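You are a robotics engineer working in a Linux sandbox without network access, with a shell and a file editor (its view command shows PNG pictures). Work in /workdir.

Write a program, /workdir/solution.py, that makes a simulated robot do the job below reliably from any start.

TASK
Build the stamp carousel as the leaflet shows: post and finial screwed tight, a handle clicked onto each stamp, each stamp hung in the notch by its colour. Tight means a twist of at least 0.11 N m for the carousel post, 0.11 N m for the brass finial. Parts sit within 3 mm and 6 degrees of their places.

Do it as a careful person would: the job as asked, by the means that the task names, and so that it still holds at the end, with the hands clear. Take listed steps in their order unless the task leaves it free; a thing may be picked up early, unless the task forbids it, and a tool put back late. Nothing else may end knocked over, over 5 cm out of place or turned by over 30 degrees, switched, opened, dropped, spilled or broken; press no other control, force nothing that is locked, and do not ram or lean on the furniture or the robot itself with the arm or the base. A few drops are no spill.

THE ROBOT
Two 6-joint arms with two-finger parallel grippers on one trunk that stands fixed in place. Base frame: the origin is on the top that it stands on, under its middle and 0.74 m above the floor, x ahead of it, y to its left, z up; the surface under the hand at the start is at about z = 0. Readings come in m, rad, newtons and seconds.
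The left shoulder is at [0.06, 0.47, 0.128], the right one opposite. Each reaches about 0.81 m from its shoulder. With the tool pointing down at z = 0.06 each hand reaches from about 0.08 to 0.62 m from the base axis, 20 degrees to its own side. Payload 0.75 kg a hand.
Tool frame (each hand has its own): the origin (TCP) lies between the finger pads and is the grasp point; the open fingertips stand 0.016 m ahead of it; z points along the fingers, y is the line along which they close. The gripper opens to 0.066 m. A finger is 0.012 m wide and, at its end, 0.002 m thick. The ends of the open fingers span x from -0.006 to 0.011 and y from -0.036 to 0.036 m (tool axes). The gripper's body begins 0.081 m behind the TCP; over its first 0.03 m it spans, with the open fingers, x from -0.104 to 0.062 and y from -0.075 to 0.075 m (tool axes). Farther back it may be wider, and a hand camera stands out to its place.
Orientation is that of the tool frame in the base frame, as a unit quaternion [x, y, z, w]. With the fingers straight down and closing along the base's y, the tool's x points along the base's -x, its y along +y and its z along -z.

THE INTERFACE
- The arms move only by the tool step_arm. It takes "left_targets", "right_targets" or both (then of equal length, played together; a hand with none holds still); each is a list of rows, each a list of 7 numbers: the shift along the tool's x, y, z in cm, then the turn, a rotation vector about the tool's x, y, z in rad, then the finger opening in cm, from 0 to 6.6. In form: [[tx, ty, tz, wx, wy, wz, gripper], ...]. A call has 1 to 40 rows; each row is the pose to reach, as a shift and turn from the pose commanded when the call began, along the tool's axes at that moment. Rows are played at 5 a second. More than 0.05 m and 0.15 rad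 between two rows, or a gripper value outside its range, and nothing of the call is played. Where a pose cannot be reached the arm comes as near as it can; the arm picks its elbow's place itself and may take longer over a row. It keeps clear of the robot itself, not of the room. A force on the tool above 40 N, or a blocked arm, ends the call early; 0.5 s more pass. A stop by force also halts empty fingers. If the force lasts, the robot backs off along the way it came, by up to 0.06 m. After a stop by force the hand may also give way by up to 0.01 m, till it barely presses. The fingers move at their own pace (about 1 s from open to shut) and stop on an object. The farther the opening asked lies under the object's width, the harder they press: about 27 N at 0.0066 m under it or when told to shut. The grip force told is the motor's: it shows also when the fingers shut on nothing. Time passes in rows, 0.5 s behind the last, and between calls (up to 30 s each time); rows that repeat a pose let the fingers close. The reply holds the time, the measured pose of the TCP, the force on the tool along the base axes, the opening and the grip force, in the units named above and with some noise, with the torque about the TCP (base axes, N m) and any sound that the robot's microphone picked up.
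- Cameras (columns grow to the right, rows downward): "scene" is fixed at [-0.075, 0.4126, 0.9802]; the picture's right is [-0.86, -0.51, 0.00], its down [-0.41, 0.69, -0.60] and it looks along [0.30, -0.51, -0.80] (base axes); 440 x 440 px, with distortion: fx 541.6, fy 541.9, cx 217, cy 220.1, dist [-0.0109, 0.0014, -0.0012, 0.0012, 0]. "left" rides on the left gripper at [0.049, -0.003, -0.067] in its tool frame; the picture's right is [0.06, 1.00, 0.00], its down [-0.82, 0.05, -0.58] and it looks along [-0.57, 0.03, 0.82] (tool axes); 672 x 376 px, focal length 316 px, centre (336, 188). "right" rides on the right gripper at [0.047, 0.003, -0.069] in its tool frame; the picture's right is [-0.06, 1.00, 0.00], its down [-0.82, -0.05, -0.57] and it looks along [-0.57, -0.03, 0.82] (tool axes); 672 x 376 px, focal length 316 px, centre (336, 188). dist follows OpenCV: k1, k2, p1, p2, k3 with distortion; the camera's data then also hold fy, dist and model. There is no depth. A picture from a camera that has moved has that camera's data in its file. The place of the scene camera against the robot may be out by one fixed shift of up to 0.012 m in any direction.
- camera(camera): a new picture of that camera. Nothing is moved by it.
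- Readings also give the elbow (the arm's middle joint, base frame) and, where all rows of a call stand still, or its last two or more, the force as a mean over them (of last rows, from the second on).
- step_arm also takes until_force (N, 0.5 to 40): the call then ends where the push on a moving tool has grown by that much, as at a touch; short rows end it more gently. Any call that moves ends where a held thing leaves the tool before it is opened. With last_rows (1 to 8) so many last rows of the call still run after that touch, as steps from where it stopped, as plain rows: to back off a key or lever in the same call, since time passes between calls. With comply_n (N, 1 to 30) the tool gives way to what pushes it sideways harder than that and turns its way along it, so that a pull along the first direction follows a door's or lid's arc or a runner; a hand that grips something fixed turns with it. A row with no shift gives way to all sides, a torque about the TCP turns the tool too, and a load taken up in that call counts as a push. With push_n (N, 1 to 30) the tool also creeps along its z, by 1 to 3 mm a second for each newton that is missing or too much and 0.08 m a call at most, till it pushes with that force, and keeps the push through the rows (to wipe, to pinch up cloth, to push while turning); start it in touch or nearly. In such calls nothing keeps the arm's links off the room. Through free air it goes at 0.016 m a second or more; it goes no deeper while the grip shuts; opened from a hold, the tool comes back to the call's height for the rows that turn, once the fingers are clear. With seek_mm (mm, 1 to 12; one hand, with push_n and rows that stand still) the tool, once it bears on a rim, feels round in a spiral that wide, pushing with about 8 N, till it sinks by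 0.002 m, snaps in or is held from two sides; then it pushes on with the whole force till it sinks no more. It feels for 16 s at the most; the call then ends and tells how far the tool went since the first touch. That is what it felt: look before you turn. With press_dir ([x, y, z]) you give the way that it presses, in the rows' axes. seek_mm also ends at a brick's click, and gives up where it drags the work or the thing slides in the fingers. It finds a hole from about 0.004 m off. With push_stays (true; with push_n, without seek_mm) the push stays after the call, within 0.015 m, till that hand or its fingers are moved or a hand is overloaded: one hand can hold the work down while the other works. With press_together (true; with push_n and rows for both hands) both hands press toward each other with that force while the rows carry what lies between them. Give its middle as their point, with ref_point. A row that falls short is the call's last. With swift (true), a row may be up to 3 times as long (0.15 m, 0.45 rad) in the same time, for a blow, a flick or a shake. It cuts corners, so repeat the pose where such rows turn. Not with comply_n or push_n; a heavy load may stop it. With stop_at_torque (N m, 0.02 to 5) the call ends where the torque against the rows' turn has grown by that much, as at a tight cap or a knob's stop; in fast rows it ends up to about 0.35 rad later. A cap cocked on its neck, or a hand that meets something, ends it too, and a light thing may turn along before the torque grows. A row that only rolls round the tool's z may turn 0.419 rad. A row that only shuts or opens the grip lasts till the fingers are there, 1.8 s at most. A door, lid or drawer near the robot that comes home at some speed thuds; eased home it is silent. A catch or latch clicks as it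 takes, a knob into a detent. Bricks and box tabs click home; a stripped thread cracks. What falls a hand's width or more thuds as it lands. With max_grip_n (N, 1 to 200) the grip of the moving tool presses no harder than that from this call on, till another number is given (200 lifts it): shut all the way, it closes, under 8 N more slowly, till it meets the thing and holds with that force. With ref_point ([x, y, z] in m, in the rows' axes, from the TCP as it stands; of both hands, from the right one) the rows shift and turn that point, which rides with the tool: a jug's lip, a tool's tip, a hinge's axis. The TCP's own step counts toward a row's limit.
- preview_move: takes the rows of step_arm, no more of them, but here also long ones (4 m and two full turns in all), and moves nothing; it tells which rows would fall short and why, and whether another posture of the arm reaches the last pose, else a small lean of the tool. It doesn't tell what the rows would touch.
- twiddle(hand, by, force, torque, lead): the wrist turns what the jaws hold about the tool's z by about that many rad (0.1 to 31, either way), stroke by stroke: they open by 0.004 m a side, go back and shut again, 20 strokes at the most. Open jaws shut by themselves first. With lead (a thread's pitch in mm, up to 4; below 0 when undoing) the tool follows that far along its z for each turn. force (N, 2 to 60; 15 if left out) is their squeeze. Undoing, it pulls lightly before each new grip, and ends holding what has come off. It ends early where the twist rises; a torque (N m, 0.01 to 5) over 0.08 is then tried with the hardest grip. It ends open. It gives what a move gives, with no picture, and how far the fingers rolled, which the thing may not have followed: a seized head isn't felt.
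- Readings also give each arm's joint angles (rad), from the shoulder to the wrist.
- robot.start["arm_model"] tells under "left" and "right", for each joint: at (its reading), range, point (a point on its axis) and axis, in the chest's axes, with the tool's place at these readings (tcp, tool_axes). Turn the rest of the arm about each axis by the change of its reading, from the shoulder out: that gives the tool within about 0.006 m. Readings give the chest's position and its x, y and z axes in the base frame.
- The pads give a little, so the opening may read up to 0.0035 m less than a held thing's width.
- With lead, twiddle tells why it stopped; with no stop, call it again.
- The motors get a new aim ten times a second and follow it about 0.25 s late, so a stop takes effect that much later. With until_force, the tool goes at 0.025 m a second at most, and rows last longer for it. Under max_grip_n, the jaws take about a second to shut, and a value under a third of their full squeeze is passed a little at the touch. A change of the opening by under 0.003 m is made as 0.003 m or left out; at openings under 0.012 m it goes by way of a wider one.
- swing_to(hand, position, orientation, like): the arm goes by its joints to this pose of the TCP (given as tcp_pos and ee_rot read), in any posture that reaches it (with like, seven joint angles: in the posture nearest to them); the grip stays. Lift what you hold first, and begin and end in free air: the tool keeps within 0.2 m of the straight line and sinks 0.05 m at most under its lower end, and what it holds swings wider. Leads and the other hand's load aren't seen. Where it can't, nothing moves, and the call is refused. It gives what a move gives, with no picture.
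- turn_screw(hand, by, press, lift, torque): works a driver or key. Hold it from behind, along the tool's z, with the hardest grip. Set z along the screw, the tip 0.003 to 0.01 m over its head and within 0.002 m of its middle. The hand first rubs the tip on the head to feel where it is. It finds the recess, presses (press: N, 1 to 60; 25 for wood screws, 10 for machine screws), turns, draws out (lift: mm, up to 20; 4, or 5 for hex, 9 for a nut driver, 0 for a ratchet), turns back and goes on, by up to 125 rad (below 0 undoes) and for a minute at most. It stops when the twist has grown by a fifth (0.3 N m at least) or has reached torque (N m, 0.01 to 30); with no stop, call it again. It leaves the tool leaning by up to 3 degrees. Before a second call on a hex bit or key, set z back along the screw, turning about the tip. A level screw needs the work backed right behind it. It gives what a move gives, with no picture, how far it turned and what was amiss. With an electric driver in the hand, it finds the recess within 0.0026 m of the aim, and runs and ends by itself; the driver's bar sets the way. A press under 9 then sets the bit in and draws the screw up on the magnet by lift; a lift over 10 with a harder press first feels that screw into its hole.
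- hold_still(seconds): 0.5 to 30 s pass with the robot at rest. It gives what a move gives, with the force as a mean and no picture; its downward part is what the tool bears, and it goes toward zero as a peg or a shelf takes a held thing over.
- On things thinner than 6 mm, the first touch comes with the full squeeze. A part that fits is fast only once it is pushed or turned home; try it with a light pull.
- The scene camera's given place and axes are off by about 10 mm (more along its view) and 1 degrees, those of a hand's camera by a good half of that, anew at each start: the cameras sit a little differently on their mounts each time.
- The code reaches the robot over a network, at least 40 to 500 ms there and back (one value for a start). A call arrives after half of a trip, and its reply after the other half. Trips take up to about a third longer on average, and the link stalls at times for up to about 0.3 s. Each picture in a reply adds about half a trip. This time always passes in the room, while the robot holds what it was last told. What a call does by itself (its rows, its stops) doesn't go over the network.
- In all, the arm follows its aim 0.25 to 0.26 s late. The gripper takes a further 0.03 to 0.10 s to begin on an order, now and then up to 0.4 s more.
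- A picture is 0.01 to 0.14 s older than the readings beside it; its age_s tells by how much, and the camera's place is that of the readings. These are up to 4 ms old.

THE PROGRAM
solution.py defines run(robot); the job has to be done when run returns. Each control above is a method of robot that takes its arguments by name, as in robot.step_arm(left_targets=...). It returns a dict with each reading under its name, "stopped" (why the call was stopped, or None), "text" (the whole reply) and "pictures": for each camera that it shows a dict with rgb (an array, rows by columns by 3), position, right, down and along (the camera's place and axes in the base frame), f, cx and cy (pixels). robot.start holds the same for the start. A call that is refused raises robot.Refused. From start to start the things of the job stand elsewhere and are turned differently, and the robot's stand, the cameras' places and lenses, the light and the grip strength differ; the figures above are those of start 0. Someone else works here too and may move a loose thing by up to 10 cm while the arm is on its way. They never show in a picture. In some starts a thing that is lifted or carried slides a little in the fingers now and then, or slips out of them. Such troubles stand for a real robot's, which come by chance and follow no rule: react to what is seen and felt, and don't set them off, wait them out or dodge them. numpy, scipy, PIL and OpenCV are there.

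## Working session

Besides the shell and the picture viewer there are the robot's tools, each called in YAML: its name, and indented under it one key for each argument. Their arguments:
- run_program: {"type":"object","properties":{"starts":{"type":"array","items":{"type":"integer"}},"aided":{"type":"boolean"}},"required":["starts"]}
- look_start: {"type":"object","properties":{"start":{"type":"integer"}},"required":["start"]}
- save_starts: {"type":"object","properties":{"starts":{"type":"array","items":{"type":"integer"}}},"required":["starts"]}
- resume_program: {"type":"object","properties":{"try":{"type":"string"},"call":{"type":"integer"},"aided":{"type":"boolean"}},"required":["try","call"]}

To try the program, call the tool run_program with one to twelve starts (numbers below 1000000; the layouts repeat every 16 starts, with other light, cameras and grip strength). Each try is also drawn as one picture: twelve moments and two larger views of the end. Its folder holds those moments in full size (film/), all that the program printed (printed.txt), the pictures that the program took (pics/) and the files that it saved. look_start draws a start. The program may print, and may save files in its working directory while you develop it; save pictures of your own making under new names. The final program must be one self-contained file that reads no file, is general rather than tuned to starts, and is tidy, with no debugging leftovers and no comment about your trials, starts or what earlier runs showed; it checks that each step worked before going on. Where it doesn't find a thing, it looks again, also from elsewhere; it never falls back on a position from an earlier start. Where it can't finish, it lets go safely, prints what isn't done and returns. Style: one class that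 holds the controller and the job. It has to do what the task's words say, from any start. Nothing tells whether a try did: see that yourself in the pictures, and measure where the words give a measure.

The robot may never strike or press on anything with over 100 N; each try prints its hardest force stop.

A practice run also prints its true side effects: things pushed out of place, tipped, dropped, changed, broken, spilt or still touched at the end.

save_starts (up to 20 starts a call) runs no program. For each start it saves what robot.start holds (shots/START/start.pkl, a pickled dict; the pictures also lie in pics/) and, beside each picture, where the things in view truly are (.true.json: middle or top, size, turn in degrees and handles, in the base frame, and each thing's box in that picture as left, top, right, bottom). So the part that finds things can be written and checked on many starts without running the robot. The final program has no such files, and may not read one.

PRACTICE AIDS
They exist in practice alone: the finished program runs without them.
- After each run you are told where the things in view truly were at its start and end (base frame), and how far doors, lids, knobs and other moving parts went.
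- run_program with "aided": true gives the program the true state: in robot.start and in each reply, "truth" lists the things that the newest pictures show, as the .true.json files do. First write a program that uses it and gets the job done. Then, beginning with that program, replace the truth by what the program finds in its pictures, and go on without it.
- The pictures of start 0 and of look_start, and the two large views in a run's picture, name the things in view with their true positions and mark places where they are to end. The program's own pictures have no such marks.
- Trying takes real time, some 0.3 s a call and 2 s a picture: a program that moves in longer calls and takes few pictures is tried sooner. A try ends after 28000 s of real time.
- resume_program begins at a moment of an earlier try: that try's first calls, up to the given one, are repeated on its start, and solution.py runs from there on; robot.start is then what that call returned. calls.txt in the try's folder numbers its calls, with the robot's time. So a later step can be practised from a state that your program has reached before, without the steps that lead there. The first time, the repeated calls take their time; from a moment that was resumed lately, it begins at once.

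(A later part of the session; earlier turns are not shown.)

View /workdir/v/m.png

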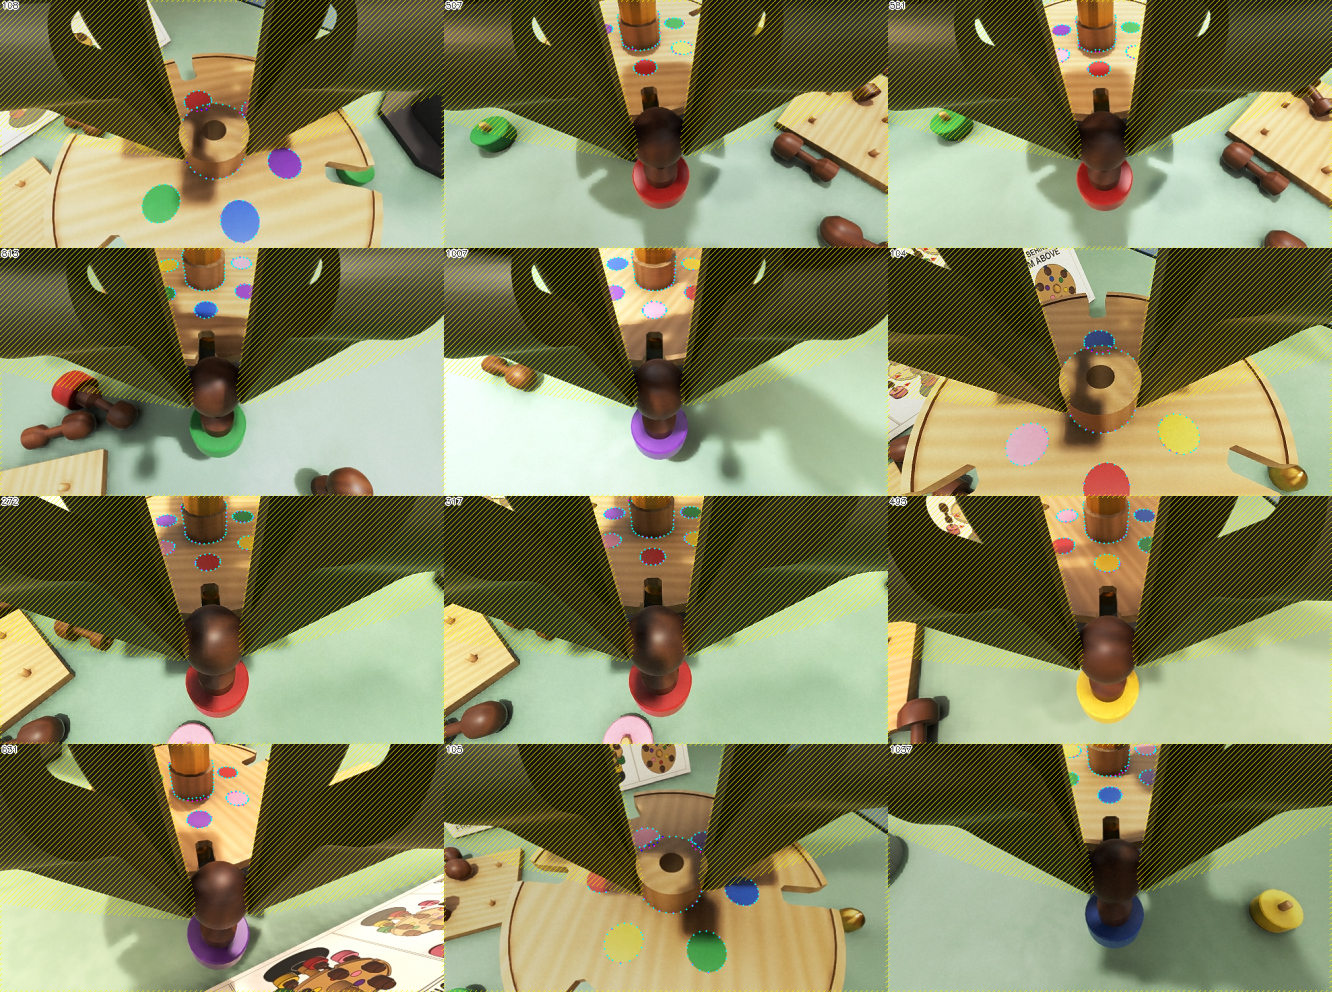

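```bash
cd /workdir && ls && wc -l src/*.py && cat src/a_head.py src/b_arm.py src/c_parts.py
```

```text
__pycache__
an1.py
an2.py
an3.pkl
an3.py
an4.py
an5.py
an6.py
an7.pkl
an7.py
an8.py
an9.py
build.py
cs.py
ctl.py
d1.py
d2.py
d3.pkl
d3.py
d4.pkl
d4.py
d5.py
d6.py
d7.py
d8.py
dbg.py
dev.py
e1.py
e2.py
e3.py
ed.py
exp.py
g1.py
kin.py
lg.sh
mk.py
mont.py
p1.py
pics
pp.sh
replay.py
rp.py
runs
shots
sol.py
solution.py
src
src_026
src_old
start0
t1.py
t2.py
t3.py
t4.py
t5.py
t6.py
t7.py
t8.py
t9.py
tr.py
trace.txt
v
vis.py
   81 src/a_head.py
  102 src/b_arm.py
  138 src/c_parts.py
  236 src/d_vision.py
   67 src/e_world.py
   49 src/f_class.py
  210 src/g_see.py
  102 src/h_room.py
  113 src/i_plan.py
  128 src/j_move.py
  305 src/k_hand.py
  190 src/l_job.py
 1721 total
"""Builds the stamp carousel: post, wheel and finial onto the foot, then a handle onto each stamp and the stamp into its notch.

All parts are turned bodies, so one outline fit finds them in the pictures of the hand cameras. The same fits calibrate the
arms and the cameras' mounts as the job goes on. Lengths are in metres and angles in radians unless a table says otherwise.
"""
from functools import lru_cache, partial
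from types import SimpleNamespace as Record

import cv2
import numpy as np
from scipy.spatial.transform import Rotation

cv2.setNumThreads(1)
UP, FLAT = np.array([0., 0., 1.]), np.array([1., 1., 0.])


def mm(values, columns=None):
    values = np.array(values, float) / 1000
    return values.reshape(-1, columns) if columns else values


def norm(v):
    return np.linalg.norm(v, axis=-1)


def unit(v):
    v = np.asarray(v, float)
    return v / (norm(v)[..., None] + 1e-12)


def cross(a, b):
    return a[..., [1, 2, 0]] * b[..., [2, 0, 1]] - a[..., [2, 0, 1]] * b[..., [1, 2, 0]]


def wrap(angle):
    return (angle + np.pi) % (2 * np.pi) - np.pi


def level(angle):
    """The level unit vector with this heading."""
    return np.array([np.cos(angle), np.sin(angle), 0.])


def heading(v):
    return np.arctan2(v[1], v[0])


def across(axis):
    """Two unit vectors at right angles to the axis and to each other; the first is level."""
    first = unit(cross(UP, axis)) if abs(axis[2]) < .95 else unit(cross(np.array([0., 1., 0.]), axis))
    return np.array([first, cross(axis, first)])


def rotation(vector):
    return cv2.Rodrigues(np.asarray(vector, float))[0]


def rotvec(matrix):
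    return Rotation.from_matrix(matrix).as_rotvec()


def turning(first, second):
    """The least rotation that takes the first direction to the second."""
    normal = cross(first, second)
    return rotation(unit(normal if norm(normal) > 1e-6 else across(first)[0]) * np.arctan2(norm(normal), first @ second))


def rot_y(angle):
    c, s = np.cos(angle), np.sin(angle)
    return np.array([[c, 0, s], [0, 1, 0], [-s, 0, c]])


def rot_z(angle):
    c, s = np.cos(angle), np.sin(angle)
    return np.array([[c, -s, 0], [s, c, 0], [0, 0, 1]])


def facing(yaw, lean=0.):
    """The tool pointing down, with its camera looking toward yaw and its fingers leaning that way."""
    return rot_z(yaw) @ rot_y(np.pi - lean)


# ---------------------------------------------------------------------------------------------------------------- the arms

JOINTS = [0, 1, 3, 4, 5, 6]
UPPER_ARM, FOREARM, HAND = np.array([.06, 0, .30]), .30, .20
REACH = norm(UPPER_ARM) + FOREARM
SAG = np.radians([0, -.226, -.145, -1.28, -.615, 0])    # how far each joint trails its aim, per N m of the arm's weight
GIVE = np.radians([.16, .14, .16, .65, .38, .55])       # the same per N m of a load on the tool
OPEN = .066
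# Where the cameras look from at first: x, y, z of the tool, then heading and lean in degrees. The last pose is a resting place.
SURVEY = {
    'left': [(.35, .25, .22, -20, -10), (.36, .07, .20, 30, -10), (.33, .08, .21, -15, 15), (.37, .14, .22, -70, -10),
             (.27, .09, .22, -120, -10), (.20, .24, .22, -100, -10), (.29, .28, .22, -150, -10)],
    'right': [(.36, -.25, .22, -80, -10), (.22, -.40, .22, -20, -10), (.31, -.36, .21, 10, 15), (.24, -.13, .22, -20, -10),
              (.33, -.14, .21, 10, 15), (.33, -.14, .22, 60, -10), (.27, -.10, .22, 120, -10), (.25, -.12, .22, -160, -10),
              (.29, -.37, .22, 150, -10)]}
REST = {'left': (.30, .40, .24, -20, 0), 'right': (.30, -.42, .24, 10, 0)}


def forward(arm, q):
    """The tool's pose at these joint angles, with a point and the axis of each joint."""
    base = rot_z(q[0])
    elbow = arm.shoulder + base @ rot_y(q[1]) @ UPPER_ARM
    fore = base @ rot_y(q[1] + q[2])
    wrist = elbow + fore[:, 2] * FOREARM
    rolled = fore @ rot_z(q[3])
    tool = rolled @ rot_y(q[4]) @ rot_z(q[5])
    return Record(p=wrist + tool[:, 2] * HAND, R=tool, points=np.array([arm.shoulder, arm.shoulder, elbow, wrist, wrist, wrist]),
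                  axes=np.array([UP, base[:, 1], base[:, 1], fore[:, 2], rolled[:, 1], tool[:, 2]]))


def inverse(arm, p, R):
    """The joint angles for tool poses, elbow up and wrist bent downward; not a number where there are none."""
    x, y, z = (p - R[..., 2] * HAND - arm.shoulder).T
    radial, upper = np.hypot(x, y), REACH - FOREARM
    span = np.hypot(radial, z)
    span = np.where((span > .1) & (span < REACH - .004), span, np.nan)
    slope, swing = np.arctan2(radial, z), np.arctan2(y, x)
    shoulder = slope - np.arccos((span ** 2 + upper ** 2 - FOREARM ** 2) / (2 * span * upper)) - np.arctan2(UPPER_ARM[0], UPPER_ARM[2])
    fore = slope + np.arccos((span ** 2 + FOREARM ** 2 - upper ** 2) / (2 * span * FOREARM))
    c, s, cf, sf = np.cos(swing), np.sin(swing), np.cos(fore), np.sin(fore)
    M = (np.array([[cf * c, -s, sf * c], [cf * s, c, sf * s], [-sf, 0 * c, cf]]).T @ R).T
    wrist = np.arctan2(M[2, 1], M[2, 0]), np.arccos(np.clip(M[2, 2], -1, 1)), np.arctan2(M[1, 2], -M[0, 2])
    q = np.array([swing, shoulder, fore - shoulder, *wrist]).T
    return np.where(((q > arm.limits[:, 0]) & (q < arm.limits[:, 1])).all(-1, keepdims=True), q, np.nan)


def weight(chain):
    """The torque of the arm's own weight on each joint."""
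    P = chain.points
    masses = np.array([.8, .7, .6])
    centres = np.array([(P[1] + P[2]) / 2, (P[2] + P[3]) / 2, P[3] + chain.R[:, 2] * .09])
    torque = np.zeros(6)
    for joint, link in ((1, 0), (2, 1), (3, 2), (4, 2)):
        moment = masses[link:] @ (centres[link:] - P[joint])
        torque[joint] = 9.81 * (moment[0] * chain.axes[joint, 1] - moment[1] * chain.axes[joint, 0])
    return torque


def slack(arm, q):
    """How far each joint trails its aim: the part due to weight, and the part due to friction (either way)."""
    load = weight(forward(arm, q))
    return load * SAG, np.radians([.13, .143 + .126 * abs(load[1]), .38, .115, .17, .1])


def bend(arm, load):
    """True joint angles minus their readings under this load, as calibrated."""
    return arm.cal[:6] + load * arm.cal[[12, 12, 13, 14, 14, 14]]


def true_chain(arm, q):
    return forward(arm, q + bend(arm, weight(forward(arm, q))))


def solve(arm, p, R):
    """The joint readings at which the tool truly has this pose, or None."""
    q = inverse(arm, p, R)
    return None if np.isnan(q[0]) else q - bend(arm, weight(forward(arm, q)))


def subdivide(arm, path, shift, turn):
    """The path after its first posture, with postures put in so that the tool's steps stay within these bounds."""
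    steps = []
    for first, last in zip(path, path[1:]):
        chains = [forward(arm, q) for q in np.linspace(first, last, 9 if abs(last - first).max() > .15 else 2)]
        need = max(max(norm(a.p - b.p) / shift, norm(rotvec(a.R.T @ b.R)) / turn) for a, b in zip(chains, chains[1:]))
        steps += list(np.linspace(first, last, int(need * (len(chains) - 1)) + 2)[1:])
    return steps


def station(arm, pose):
    return solve(arm, np.array(pose[:3]), facing(*np.radians(pose[3:])))


def tool_pose(reply, hand):
    return np.array(reply[hand + '_tcp_pos']), Rotation.from_quat(reply[hand + '_ee_rot']).as_matrix()


def camera_pose(picture):
    axes = np.array([picture['right'], picture['down'], picture['along']]).T
    return np.array(picture['position']), Rotation.from_matrix(axes).as_matrix()


# --------------------------------------------------------------------------------------------------------------- the parts

# Hue in degrees, chroma and brightness of each material, as: none below, full from, full up to, none above.
PAINT = {'red': ((-10, -3, 13, 19), (.12, .3, 9, 9), (40, 80, 999, 999)),
         'yellow': ((46, 52, 64, 74), (.16, .4, 9, 9), (70, 140, 999, 999)),
         'green': ((85, 105, 145, 160), (.25, .4, 9, 9), (25, 50, 999, 999)),
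         'blue': ((190, 203, 232, 245), (.12, .3, 9, 9), (30, 60, 999, 999)),
         'purple': ((-105, -92, -55, -42), (.1, .28, 9, 9), (30, 60, 999, 999)),
         'pink': ((-62, -45, 12, 26), (.0, .06, .75, .95), (30, 60, 999, 999)),
         'brass': ((32, 39, 57, 66), (.45, .8, 9, 9), (20, 40, 999, 999)),
         'beech': ((29, 36, 58, 66), (.14, .26, .95, 1.2), (60, 110, 999, 999)),
         'walnut': ((10, 17, 29, 35), (.18, .36, 1.2, 1.5), (12, 25, 180, 230)),
         'black': ((-120, -100, 70, 95), (-1, 0, .32, .45), (-1, 0, 115, 210))}
COLOURS = ('red', 'yellow', 'green', 'blue', 'purple', 'pink')    # the leaflet's order, anticlockwise round the wheel
BOARD_TOP, BLOCK_TOP = .010, .0197
# Heights above the table at which a part meets the pin that it goes onto, comes to rest on it, and ends when it is home.
FITS = {'post': mm([38, 31.2, 26]), 'wheel': mm([132, 96, 96]), 'finial': mm([132, 126.5, 120]), 'handle': mm([29, 20.7, 19.7])}
PITCH = {'post': .00125, 'finial': .001}
DOT = mm([34.3, 0, 6])                     # where the middle of a colour dot lies on the wheel
NOTCH = mm([59, 0, 66.8])                  # where the handle of a hung stamp stands, from the foot's middle


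def part(paint, profile, solids, core, rests, grasp, width):
    """Lengths in mm, angles in degrees.
    profile: radius and height of its outline; solids: radius, bottom and top of the cylinders that stand for it;
    core: radius and height of its thickest piece; rests: height of the core and tilt in the ways that it may come to rest;
    grasp: the height at which it is taken from above, from the side, and where on the pads (x, and back from the tips);
    width: least and most opening when held."""
    solids = mm(solids, 3)
    ring = np.array([level(a) for a in np.arange(6) * np.pi / 3])
    cuts = [(r, z) for r, low, high in solids if r > .004 for z in np.linspace(low, high, int((high - low) / .016) + 3)[1:-1]]
    rims = [r * level(a) + UP * z for r, low, high in solids for z in (low, high) for a in np.linspace(0, 6.28, 4 + int(r / .004))[1:]]
    return Record(paint=paint, profile=mm(profile, 2), solids=solids, core=mm(core), grasp=mm(grasp), width=mm(width),
                  rests=[(z / 1000, np.radians(tilt)) for z, tilt in rests], rims=np.array(rims),
                  inside=np.concatenate([ring * r * .7 + UP * z for r, z in cuts]),
                  outside=np.concatenate([ring * (r * 1.15 + .005) + UP * z for r, z in cuts]))


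PARTS = {
    'foot': part('black', [0, 0, 60, 0, 60, 6, 58, 7.5, 15.5, 15, 12, 26, 4, 26, 4, 37, 3, 38, 0, 38],
                 [60, 0, 8, 38, 8, 13, 14, 13, 26, 4, 26, 38], (45, 9), [(9, 0)], (22, 22, 3, 5), (20, 30)),
    'post': part('brass', [0, 0, 12, 0, 12, 14, 9, 14, 9, 66, 13, 66, 13, 70, 5, 70, 5, 93, 4, 94, 3, 94, 3, 105, 2, 106, 0, 106],
                 [12, 0, 14, 9, 14, 66, 13, 66, 70, 4.5, 70, 106], (11, 50), [(50, 0), (12.5, 89)], (51, 42, 1, 6), (16, 25)),
    'wheel': part('beech', [0, 0, 75.3, 0, 75.3, 8, 15, 8, 15, 24, 0, 24],
                  [75, 0, 8, 15, 8, 24], (55, 6), [(6, 0)], (17, 17, 2.5, 6), (25, 31)),
    'finial': part('brass', [0, 0, 12.4, 0, 12.4, 11.5, 10.8, 18, 6.7, 23, 1.5, 27, 0, 27],
                   [12.4, 0, 18, 7, 18, 27], (12.4, 11), [(11, 0), (12.4, 90)], (9, 8, 1.5, 5.5), (20, 26)),
    'handle': part('walnut', [0, 0, 10, 0, 10, 11, 4.5, 16, 4.5, 35.2, 11.8, 35.2, 12.5, 39.6, 12.5, 46.8, 10.1, 52, 4.3, 56, 0, 56],
                   [10, 0, 13, 4.5, 13, 35, 12.5, 35, 54], (12.5, 44),
                   [(44, 0), (54, 0), (63.7, 0), (12.5, 86), (22.5, 86), (12.5, 100), (22.5, 72)], (43.2, 43.2, 3, 6.5), (17, 27)),
    **{colour: part(colour, [0, 0, 16.7, 0, 16.7, 2, 18, 2, 18, 19, 17, 19.7, 0, 19.7], [18, 0, 19.7, 3.5, 19.7, 29], (18, 12),
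                    [(12, 0), (22, 0), (18, 90)], (11.5, 11, 3, 7), (31, 37)) for colour in COLOURS},
    'hub': Record(paint='beech', profile=mm([0, 6, 15, 6, 15, 24, 0, 24], 2), solids=mm([15, 6, 24], 3), core=mm([15, 6])),
    **{colour + ' dot': Record(paint=colour, profile=mm([0, -.01, 8, -.01, 8, 0, 0, 0], 2), solids=[], core=mm([8, 0])) for colour in COLOURS}}


def ramp(x, knots):
    return np.clip(np.minimum((x - knots[0]) / (knots[1] - knots[0]), (knots[3] - x) / (knots[3] - knots[2] + 1e-6)), 0, 1)


def tint(rgb):
    """The colour apart from its brightness, as a complex number."""
    logs = np.log(rgb.astype(np.float32) + 6)
    return logs[..., 0] - (logs[..., 1] + logs[..., 2]) / 2 + .866j * (logs[..., 1] - logs[..., 2])


def shades(rgb):
    """Hue in degrees, chroma and brightness."""
    colour = tint(rgb)
    return np.angle(colour, deg=True), abs(colour), np.maximum(np.maximum(rgb[..., 0], rgb[..., 1]), rgb[..., 2]).astype(np.float32)


def likeness(paint, rgb, leeway=0):
    """How well these pixels fit a material, from 0 to 1. Dark ones, which take on the hue of what lies near, are given leeway."""
    hues, chromas, values = PAINT[paint]
    hue, chroma, value = shades(rgb)
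    middle = (hues[1] + hues[2]) / 2
    off = (hue - middle + 180) % 360 - 180
    by_hue = ramp(middle + off - np.sign(off) * np.minimum(abs(off), leeway * ramp(value, (-1, 0, 100, 170))), hues)
    if paint == 'black':
        by_hue = np.maximum(by_hue, np.clip(2 - chroma / .06, 0, 1))
    return by_hue * ramp(chroma, chromas) * ramp(value, values)


def bare(arm, rgb):
    """Whether these pixels show the mat, by its tint in this arm's camera."""
    change = (tint(rgb) - arm.mat) * np.exp(-2.1j)
    return (change.real > -.065) & (abs(change) < .2)


def solids_of(things):
    """Rows of base point, axis, radius and length."""
    rows = [(*(thing.o + thing.a * low), *thing.a, r, high - low) for thing in things for r, low, high in PARTS[thing.kind].solids]
    return np.array(rows).reshape(-1, 8)


def core_of(thing):
    return thing.o + thing.a * PARTS[thing.kind].core[1]


def top_of(thing):
    return thing.o[2] + (PARTS[thing.kind].rims @ turning(UP, thing.a)[2]).max()


def upright(thing):
    return thing.a[2] > .97


def solid_distance(points, solids):
    """The distance of each point from the nearest of these cylinders."""
    if not len(solids):
        return np.full(len(points), 1.)
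    base, axis, radius, length = solids[:, :3], solids[:, 3:6], solids[:, 6], solids[:, 7]
    along = points @ axis.T - (base * axis).sum(1)
    squared = (points ** 2).sum(1)[:, None] - 2 * points @ base.T + (base ** 2).sum(1)
    out, over = np.sqrt(np.maximum(squared - along ** 2, 0)) - radius, abs(along - length / 2) - length / 2
    return np.where((out > 0) & (over > 0), np.hypot(out, over), np.maximum(out, over)).min(1)


def box_distance(points, box):
    excess = abs((points - box.centre) @ box.axes) - box.half
    return norm(np.maximum(excess, 0)) + np.minimum(excess.max(1), 0)


def hidden(points, eye, solids, margin=.001):
    """Whether one of these cylinders stands between each point and the eye."""
    base, axis, radius, length = solids[:, :3], solids[:, 3:6], solids[:, 6] + margin, solids[:, 7]
    sight = eye - points
    along, rate = points @ axis.T - (base * axis).sum(1), sight @ axis.T + 1e-12
    a = (sight ** 2).sum(1)[:, None] - rate ** 2 + 1e-12
    b = (points * sight).sum(1)[:, None] - sight @ base.T - along * rate
    c = (points ** 2).sum(1)[:, None] - 2 * points @ base.T + (base ** 2).sum(1) - along ** 2 - radius ** 2
    root = np.sqrt(np.maximum(b * b - a * c, 0))
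    bottom, top = -along / rate, (length - along) / rate
    enter = np.maximum(np.maximum((-b - root) / a, np.minimum(bottom, top)), .02)
    return (enter < np.minimum(np.minimum((-b + root) / a, np.maximum(bottom, top)), 1)).any(1)
```

```bash
cd /workdir && cat src/d_vision.py src/e_world.py
```

```text
# ------------------------------------------------------------------------------------------------------------ the pictures

# One finger in the tool's axes, y counted from its pad: the corners that bound what it hides, and three of its sharp edges.
FINGER_HULL = mm([7, 0, 16, 0, 0, 16, 8.6, 2.2, 14.5, 15.5, 18, -20.7, 22, 24, -27, 28, 32, -50, 0, 45, -52, -29, 7, -55, -20, 5, -34], 3)
FINGER_EDGES = [(mm([15.41, 17.93, -20.7]), mm([8.56, 2.16, 14.24]), 20), (mm([7.04, -.07, 15.56]), mm([.53, -.13, 15.5]), 5),
                (mm([-2.43, .1, 13.11]), mm([-19.86, 4.99, -34.27]), 20)]
# How far the calibration may be from nought: joint offsets, the camera's shift and turn, and the joints' give under weight.
CAL_SPREAD = np.r_[np.radians([1.2, 1.2, 1.2, 2, 2, 2]), mm([7, 7, 7]), np.radians([.6, .6, .6, .1, .2, .4])]
AREA = np.array([[-.02, -.62], [.70, .36]])    # where the job's things are looked for


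def project(view, points):
    local = (points - view.eye) @ view.R
    return local[..., :2] / np.maximum(local[..., 2:], 1e-3) * view.f + view.centre


def sight(view, pixels):
    return np.c_[(pixels - view.centre) / view.f, np.ones(len(pixels))] @ view.R.T


def sample(image, pixels, border=cv2.BORDER_REPLICATE):
    flat = pixels.reshape(-1, 2)
    padded = np.zeros((len(flat) // 256 + 1, 256, 2), np.float32)
    padded.reshape(-1, 2)[:len(flat)] = np.clip(flat, -9999, 9999)
    values = cv2.remap(image, padded, None, cv2.INTER_LINEAR, borderMode=border)
    return values.reshape(-1, *image.shape[2:])[:len(flat)].reshape(pixels.shape[:-1] + image.shape[2:])


def in_view(view, pixels):
    return sample(view.free, pixels, cv2.BORDER_CONSTANT) > 250


def mount(arm):
    """The camera's place and axes in the tool's frame."""
    return arm.camera[0] + arm.cal[6:9], rotation(arm.cal[9:12]) @ arm.camera[1]


def place_camera(view):
    view.chain = forward(view.arm, view.q + bend(view.arm, view.load))
    shift, turn = mount(view.arm)
    view.eye, view.R = view.chain.p + view.chain.R @ shift, view.chain.R @ turn


def mask_fingers(view):
    free = np.full(view.image.shape[:2], 255, np.uint8)
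    for side in (1, -1):
        corners = (FINGER_HULL + [0, view.width / 2, 0]) * [1, side, 1]
        hull = cv2.convexHull(project(view, view.chain.p + corners @ view.chain.R.T).astype(np.int32))
        cv2.fillConvexPoly(free, hull, 0)
    view.free = cv2.erode(free, np.ones((7, 7), np.uint8), borderValue=0)


def outline(profile, origin, axis, eye, step):
    """Points on the visible outline of a turned body, about step apart, with their outward normals."""
    r, z = profile.T
    height = (eye - origin) @ axis
    toward = eye - origin - height * axis
    distance = norm(toward) + 1e-9
    frame = np.array([toward / distance, cross(axis, toward / distance), axis])
    dr, dz = np.diff(r), np.diff(z)
    length = np.hypot(dr, dz)
    out, up = dz / length, -dr / length
    limit = np.arccos(np.clip((out * r[:-1] - up * (height - z[:-1])) / (np.maximum(out, 1e-9) * distance), -1, 1))
    rows = []
    for i in range(len(length)):
        if 0 < limit[i] < np.pi:
            count = max(1, round(length[i] / step))
            rows += [(i + (k + .5) / count, limit[i], 0) for k in range(count)]
        if i and dr[i - 1] * dz[i] > dz[i - 1] * dr[i]:
            count = round(abs(limit[i] - limit[i - 1]) * r[i] / step)
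            rows += [(i, limit[i - 1] + (limit[i] - limit[i - 1]) * (k + .5) / count, 1) for k in range(count)]
    rows = np.array(rows).reshape(-1, 3)
    index, angle, on_rim = np.r_[rows, rows * [1, -1, 1]].T
    i, c, s, knots = index.astype(int), np.cos(angle), np.sin(angle), np.arange(len(r))
    points = np.c_[c * np.interp(index, knots, r), s * np.interp(index, knots, r), np.interp(index, knots, z)]
    rays = unit([distance, 0, height] - points)
    normals = np.c_[out[i] * c, out[i] * s, up[i]]
    rim = unit(cross(rays, np.c_[-s, c, 0 * c]))
    rim *= np.sign((rim * (normals + np.c_[out[i - 1] * c, out[i - 1] * s, up[i - 1]])).sum(1))[:, None]
    normals = np.where(on_rim[:, None] > 0, rim, normals)
    probes = (points + normals * .0003)[:, None] + rays[:, None] * np.geomspace(.002, np.hypot(z[-1], 2 * r.max()), 18)[:, None]
    seen = ~(np.hypot(probes[..., 0], probes[..., 1]) < np.interp(probes[..., 2], z, r, left=-1, right=-1)).any(1)
    return origin + points[seen] @ frame, normals[seen] @ frame


def edges(view, pixels, normals, paint, reach):
    """The offset along each normal at which the material ends, the edge's contrast, and the likeness just inside it."""
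    steps = np.arange(-reach - 3, reach + 3.1, .5)
    line = pixels[:, None] + normals[:, None] * steps[:, None]
    aside = (normals[:, ::-1] * [.9, -.9])[:, None]
    rgb = sample(view.image, np.array([line - aside, line, line + aside])).astype(np.float32).mean(0)
    like, tone = likeness(paint, rgb, 22), np.sqrt(rgb)
    jump = tone[:, 3:-9] - tone[:, 9:-3]
    contrast = norm(jump - .5 * jump.mean(-1, keepdims=True))
    inner, outer = (like[:, :-12] + like[:, 2:-10]) / 2, (like[:, 10:-2] + like[:, 12:]) / 2
    merit = contrast ** .75 * (.3 + inner) * (1.3 - outer) * np.exp(-.5 * (steps[6:-6] / (reach + 1)) ** 2)
    rows, best = np.arange(len(pixels)), merit.argmax(1)
    window = rgb[rows[:, None], best[:, None] + np.arange(13)]
    levels = (window * unit(window[:, :3].mean(1) - window[:, -3:].mean(1))[:, None]).sum(2)
    slope = levels[:, :-2] - levels[:, 2:]
    slope = np.maximum(slope - .4 * slope.max(1, keepdims=True), 0) + 1e-6
    offsets = steps[6:-6][best] + slope @ np.arange(-2.5, 2.6, .5) / slope.sum(1)
    return offsets, contrast[rows, best], likeness(paint, window[:, [0, 2]]).mean(1)


def edge_slopes(view, points, normals, pivot):
    """How each point moves along its normal in the picture as its body shifts and turns about the pivot."""
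    local = (points - view.eye) @ view.R
    gradient = np.c_[normals, -(normals * local[:, :2]).sum(1) / local[:, 2]] * (view.f / local[:, 2:]) @ view.R.T
    return np.c_[gradient, cross(points - pivot, gradient)]


def trace(view, piece, pivot, reach, solids):
    """Holds a part's outline against a picture. None if too little of it shows."""
    model, centre = PARTS[piece.kind], core_of(piece)
    depth = (centre - view.eye) @ view.R[:, 2]
    if depth < .05 or norm(centre - view.eye) > .55 or (abs(project(view, centre) - view.centre) > view.centre + 120).any():
        return None
    points, normals = outline(model.profile, piece.o, piece.a, view.eye, max(3 * depth / view.f, model.core[0] / 14))
    pixels = project(view, points)
    shown = in_view(view, pixels) & ~hidden(points, view.eye, solids)
    if shown.sum() < max(10, .2 * len(shown)):
        return None
    points, pixels, normals = points[shown], pixels[shown], unit((normals[shown] @ view.R)[:, :2])
    offsets, contrast, inner = edges(view, pixels, normals, model.paint, reach)
    sharp = ramp(contrast, (.2, .6, 99, 99)) * ramp(abs(offsets), (-1, 0, 1, 2.2))
    return Record(slopes=edge_slopes(view, points, normals, pivot), offsets=offsets, shown=shown.mean(), size=model.core[0] / depth * view.f,
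                  trust=ramp(contrast, (.15, .5, 99, 99)) * (.3 + .7 * inner),
                  score=sharp.mean() * (.4 + .6 * ramp(inner.mean(), (.1, .6, 9, 9))))


def normal_equations(slopes, offsets, trust, scale):
    weights = trust / (1 + (offsets / scale) ** 2)
    return slopes.T @ (slopes * weights[:, None]), slopes.T @ (offsets * weights)


def shifted(piece, pivot, step):
    turn = rotation(step[3:])
    return Record(kind=piece.kind, o=pivot + step[:3] + turn @ (piece.o - pivot), a=turn @ piece.a)


def fit(views, pieces, spread, solids, reaches=(6, 4, 2, 2)):
    """Fits a part, and the pieces that move with it, to their outlines in these pictures.
    spread: how far it may shift along, and turn about, the base's axes; solids: what may hide it."""
    prior = np.diag(np.asarray(spread, float) ** -2) if np.ndim(spread) == 1 else np.linalg.inv(spread)
    moved, traces = np.zeros(6), []
    for reach in reaches:
        pivot = core_of(pieces[0])
        traces = [t for piece in pieces for blinds in [np.r_[solids, solids_of(other for other in pieces if other is not piece)]]
                  for t in (trace(view, piece, pivot, reach, blinds) for view in views) if t]
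        if not traces:
            return None
        slopes, offsets, trust = (np.concatenate([getattr(t, name) for t in traces]) for name in ('slopes', 'offsets', 'trust'))
        step = np.zeros(6)
        for scale in (.6 * reach, .35 * reach, .25 * reach):
            matrix, pull = normal_equations(slopes, offsets - slopes @ step, trust * .3, scale)
            step += np.linalg.solve(matrix + prior, pull - prior @ (moved + step))
        pieces, moved = [shifted(piece, pivot, step) for piece in pieces], moved + step
    return Record(**vars(pieces[0]), pieces=pieces, information=matrix, pull=prior @ moved, moved=moved, size=traces[0].size,
                  score=np.average([t.score for t in traces], weights=[t.shown * t.size for t in traces]), shown=sum(t.shown for t in traces))


def fit_wheel(view, wheel, spread, solids):
    """Fits the wheel by its hub and its colour dots, which also tell how it is turned. None if they don't show."""
    hub, frame = Record(kind='hub', o=wheel.o, a=wheel.a), turning(UP, wheel.a)
    ring = np.array([wheel.o + frame @ rot_z(angle) @ DOT for angle in np.arange(72) * np.pi / 36])
    pixels = project(view, ring)
    rgb, shown = sample(view.image, pixels), in_view(view, pixels) & ~hidden(ring, view.eye, np.r_[solids, solids_of([hub])])
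    votes = sum(np.roll(likeness(colour, rgb) * shown, -12 * k) for k, colour in enumerate(COLOURS))
    votes = sum(np.roll(votes, k) * (3 - abs(k)) for k in range(-2, 3)) / 9
    dots = [Record(kind=colour + ' dot', o=ring[(votes.argmax() + 12 * k) % 72], a=wheel.a) for k, colour in enumerate(COLOURS)]
    found = votes.max() > .8 and fit([view], [hub] + dots, spread, solids, (14, 8, 5, 3, 2))
    if found:
        found.kind, found.yaw = 'wheel', heading(found.pieces[1].o - found.o)
    return found or None


def guesses(views, kind, rests, count):
    """Poses at which the colours in these pictures suggest such a part, the likeliest first."""
    model = PARTS[kind]
    maps, centres, axes = [], [], []
    for view in views:
        free = (view.free[::2, ::2] > 0).astype(np.float32)
        like = likeness(model.paint, cv2.GaussianBlur(view.image, (3, 3), 0)[::2, ::2]) * free
        maps.append(np.dstack([like, free]))
        blurred = cv2.GaussianBlur(like, (0, 0), .25 * model.core[0] * view.f / max(1.15 * view.eye[2], .1))
        rows, columns = np.nonzero((blurred == cv2.dilate(blurred, np.ones((7, 7)))) & (blurred > .25))
        best = np.argsort(-blurred[rows, columns])[:30]
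        for ray in sight(view, 2. * np.c_[columns[best], rows[best]]):
            for height, tilt in rests:
                centre = view.eye + ray * (height - view.eye[2]) / min(ray[2], -1e-3)
                if norm(centre - view.eye) < .5 and (centre[:2] > AREA[0]).all() and (centre[:2] < AREA[1]).all():
                    for yaw in np.arange(16 if tilt else 1) * np.pi / 8:
                        centres.append(centre)
                        axes.append(level(yaw) * np.sin(tilt) + UP * np.cos(tilt))

    def merit(centres, axes):
        side = unit(cross(axes + [1e-3, 0, 0], UP))
        frames, origins, shares = np.stack([side, cross(axes, side), axes], 1), centres - axes * model.core[1], []
        for probes in (model.inside, model.outside):
            points, sums = origins[:, None] + probes @ frames, np.zeros((len(origins), 2))
            for view, colours in zip(views, maps):
                near = (norm(centres - view.eye) < .5) & (abs(project(view, centres) - view.centre) < view.centre + 30).all(1)
                sums[near] += sample(colours, project(view, points[near]) / 2, cv2.BORDER_CONSTANT).mean(1)
            shares.append(sums[:, 0] / (sums[:, 1] + .1 * np.sqrt(len(views))))
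        return shares[0] - .6 * shares[1]

    if not centres:
        return []
    centres, axes = np.array(centres), np.array(axes)
    order = np.argsort(-merit(centres, axes))
    cells = np.c_[centres[order] / model.core[0], axes[order] * 1.5].round()
    order = order[np.sort(np.unique(cells, axis=0, return_index=True)[1])[:count]]
    centres, axes, rows = centres[order], axes[order], np.arange(len(order))
    for step in max(model.profile[-1, 1], 2 * model.core[0]) * np.array([.2, .12, .07, .035]):
        trials = centres[:, None] + step * np.array([0 * UP] + [level(a + step * 999) for a in np.arange(8) * np.pi / 4])
        merits = merit(trials.reshape(-1, 3), axes.repeat(9, 0)).reshape(-1, 9)
        centres, best = trials[rows, merits.argmax(1)], merits.max(1)
    return [Record(kind=kind, o=centres[i] - axes[i] * model.core[1], a=axes[i]) for i in np.argsort(-best) if best[i] > .12]


def deepest_shade(views, block):
    """The chroma of the most colourful patches of a block, which tells red from pink however the light bleaches their tops."""
    first, second = across(block.a)
    rim = np.array([.016 * (np.cos(a) * first + np.sin(a) * second) + z * block.a for a in np.arange(24) * np.pi / 12 for z in (.006, .013)])
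    pixels = [project(view, block.o + rim) for view in views]
    hue, chroma, _ = shades(np.concatenate([sample(view.image, p)[in_view(view, p)] for view, p in zip(views, pixels)]))
    return np.percentile(np.r_[chroma[abs(hue + 10) < 26], 0], 90)


def overlap(first, second):
    """Whether two parts would claim the same room."""
    inner = first.o + np.outer(np.linspace(.25, .75, 5) * PARTS[first.kind].profile[-1, 1], first.a)
    return solid_distance(inner, solids_of([second])).min() < .002


# ---------------------------------------------------------------------------------------------------------------- the room

LEAFLET_LEAN = np.radians(30)
BOARD_HALF = mm([80, 57.5, 5])
BOARD_PEGS = mm([(x, y, 5) for x in (-55, 0, 55) for y in (-30, 30)])
CLUTTER_TOP = .03
CELL = .003
CELLS = np.stack(np.meshgrid(np.arange(*AREA[:, 0], CELL), np.arange(*AREA[:, 1], CELL), 0.), -1)[:, :, 0]


def cell_of(points):
    return (points[..., :2] - AREA[0]) / CELL


# Cylinders that stand for the trunk and the arms' bases.
ROBOT = np.array([(0, 0, 0, *UP, .08, .6)] + [(.06, y, 0, *UP, r, h) for y in (-.47, .47) for r, h in ((.115, .03), (.07, .19))])
# Cuts through a finger: z, least and most x, inner and outer y from the pad, and the room to be left round it.
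FINGER_CUTS = mm([16, 0, 7, 0, 2, 0, 10, -3, 9, 0, 4.5, 0, 3, -6, 10.5, 1, 8, 0, -5, -9, 12, 1.5, 11, .5, -13, -12, 14, 2, 15, 1,
                  -21, -15, 15.5, 3, 18, 1.5, -33, -20, 19, 4, 23, 2, -45, -25, 23, 5, 27, 3, -58, -29, 26, 5, 29, 4], 6)
# Balls that fill the rest of the hand: rail, camera, bracket and wrist.
HAND_BALLS = mm([(x, y, z, 14) for x, z in ((-13, -82), (13, -82), (-23, -98), (23, -98)) for y in range(-66, 67, 22)]
                + [(x, y, z, 14) for x, z in ((36, -70), (52, -68), (53, -88)) for y in (-9, 9)]
                + [(x, y, z, 18) for x in (-54, -80, -106) for y in (-14, 14) for z in (-106, -126)]
                + [(0, 0, z, 42) for z in range(-120, -221, -25)])


@lru_cache(None)
def hand_balls(opening_mm):
    fingers = [(x, side * (opening_mm / 2000 + y), z, room) for z, low, high, inner, outer, room in FINGER_CUTS
               for side in (1, -1) for x, y in ((low, inner), (high, inner), (low, outer), ((low + high) / 2, outer), (high, outer))]
    return np.r_[fingers, HAND_BALLS]


def hold_of(kind, lean=0., skew=0., shallow=0.):
    """How a part sits in the hand, as its origin and axis in the tool's frame. The hand leans from that axis about the line of
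    the pads, and is skewed about its own z."""
    top, side, x, back = PARTS[kind].grasp
    axis = rot_z(skew) @ rot_y(-lean) @ -UP
    height, x = (top, x) if abs(lean) < .3 else (side, .003)
    return Record(kind=kind, o=[x, 0, .016 - back + shallow] - axis * height, a=axis, lean=lean, skew=skew,
                  price=1.2 * bool(shallow) + 4 * abs(skew))


def in_room(hold, chain):
    return Record(kind=hold.kind, o=chain.p + chain.R @ hold.o, a=chain.R @ hold.a)


def block_of(handle, colour):
    return Record(kind=colour, o=handle.o - handle.a * BLOCK_TOP, a=handle.a)


def bring(hold, origin, axis, R):
    """The tool's pose, turned the least from R, that has what it holds at this place."""
    R = turning(R @ hold.a, axis) @ R
    return origin - R @ hold.o, R


def upward(R):
    """The steepest way up between the pads."""
    return unit(UP - R[2, 1] * R[:, 1])


def strain(q, R):
    """How awkward and inexact these postures are."""
    return (5 * np.maximum(.75 - q[:, 2], 0) + 3 * np.maximum(q[:, 2] - 2.4, 0) + .15 * q[:, 3] ** 2 + 6 * np.maximum(.7 - q[:, 4], 0)
            + 1.2 * (1 + R[:, 2, 2]) + 3 * R[:, 2, 1] ** 2)
```

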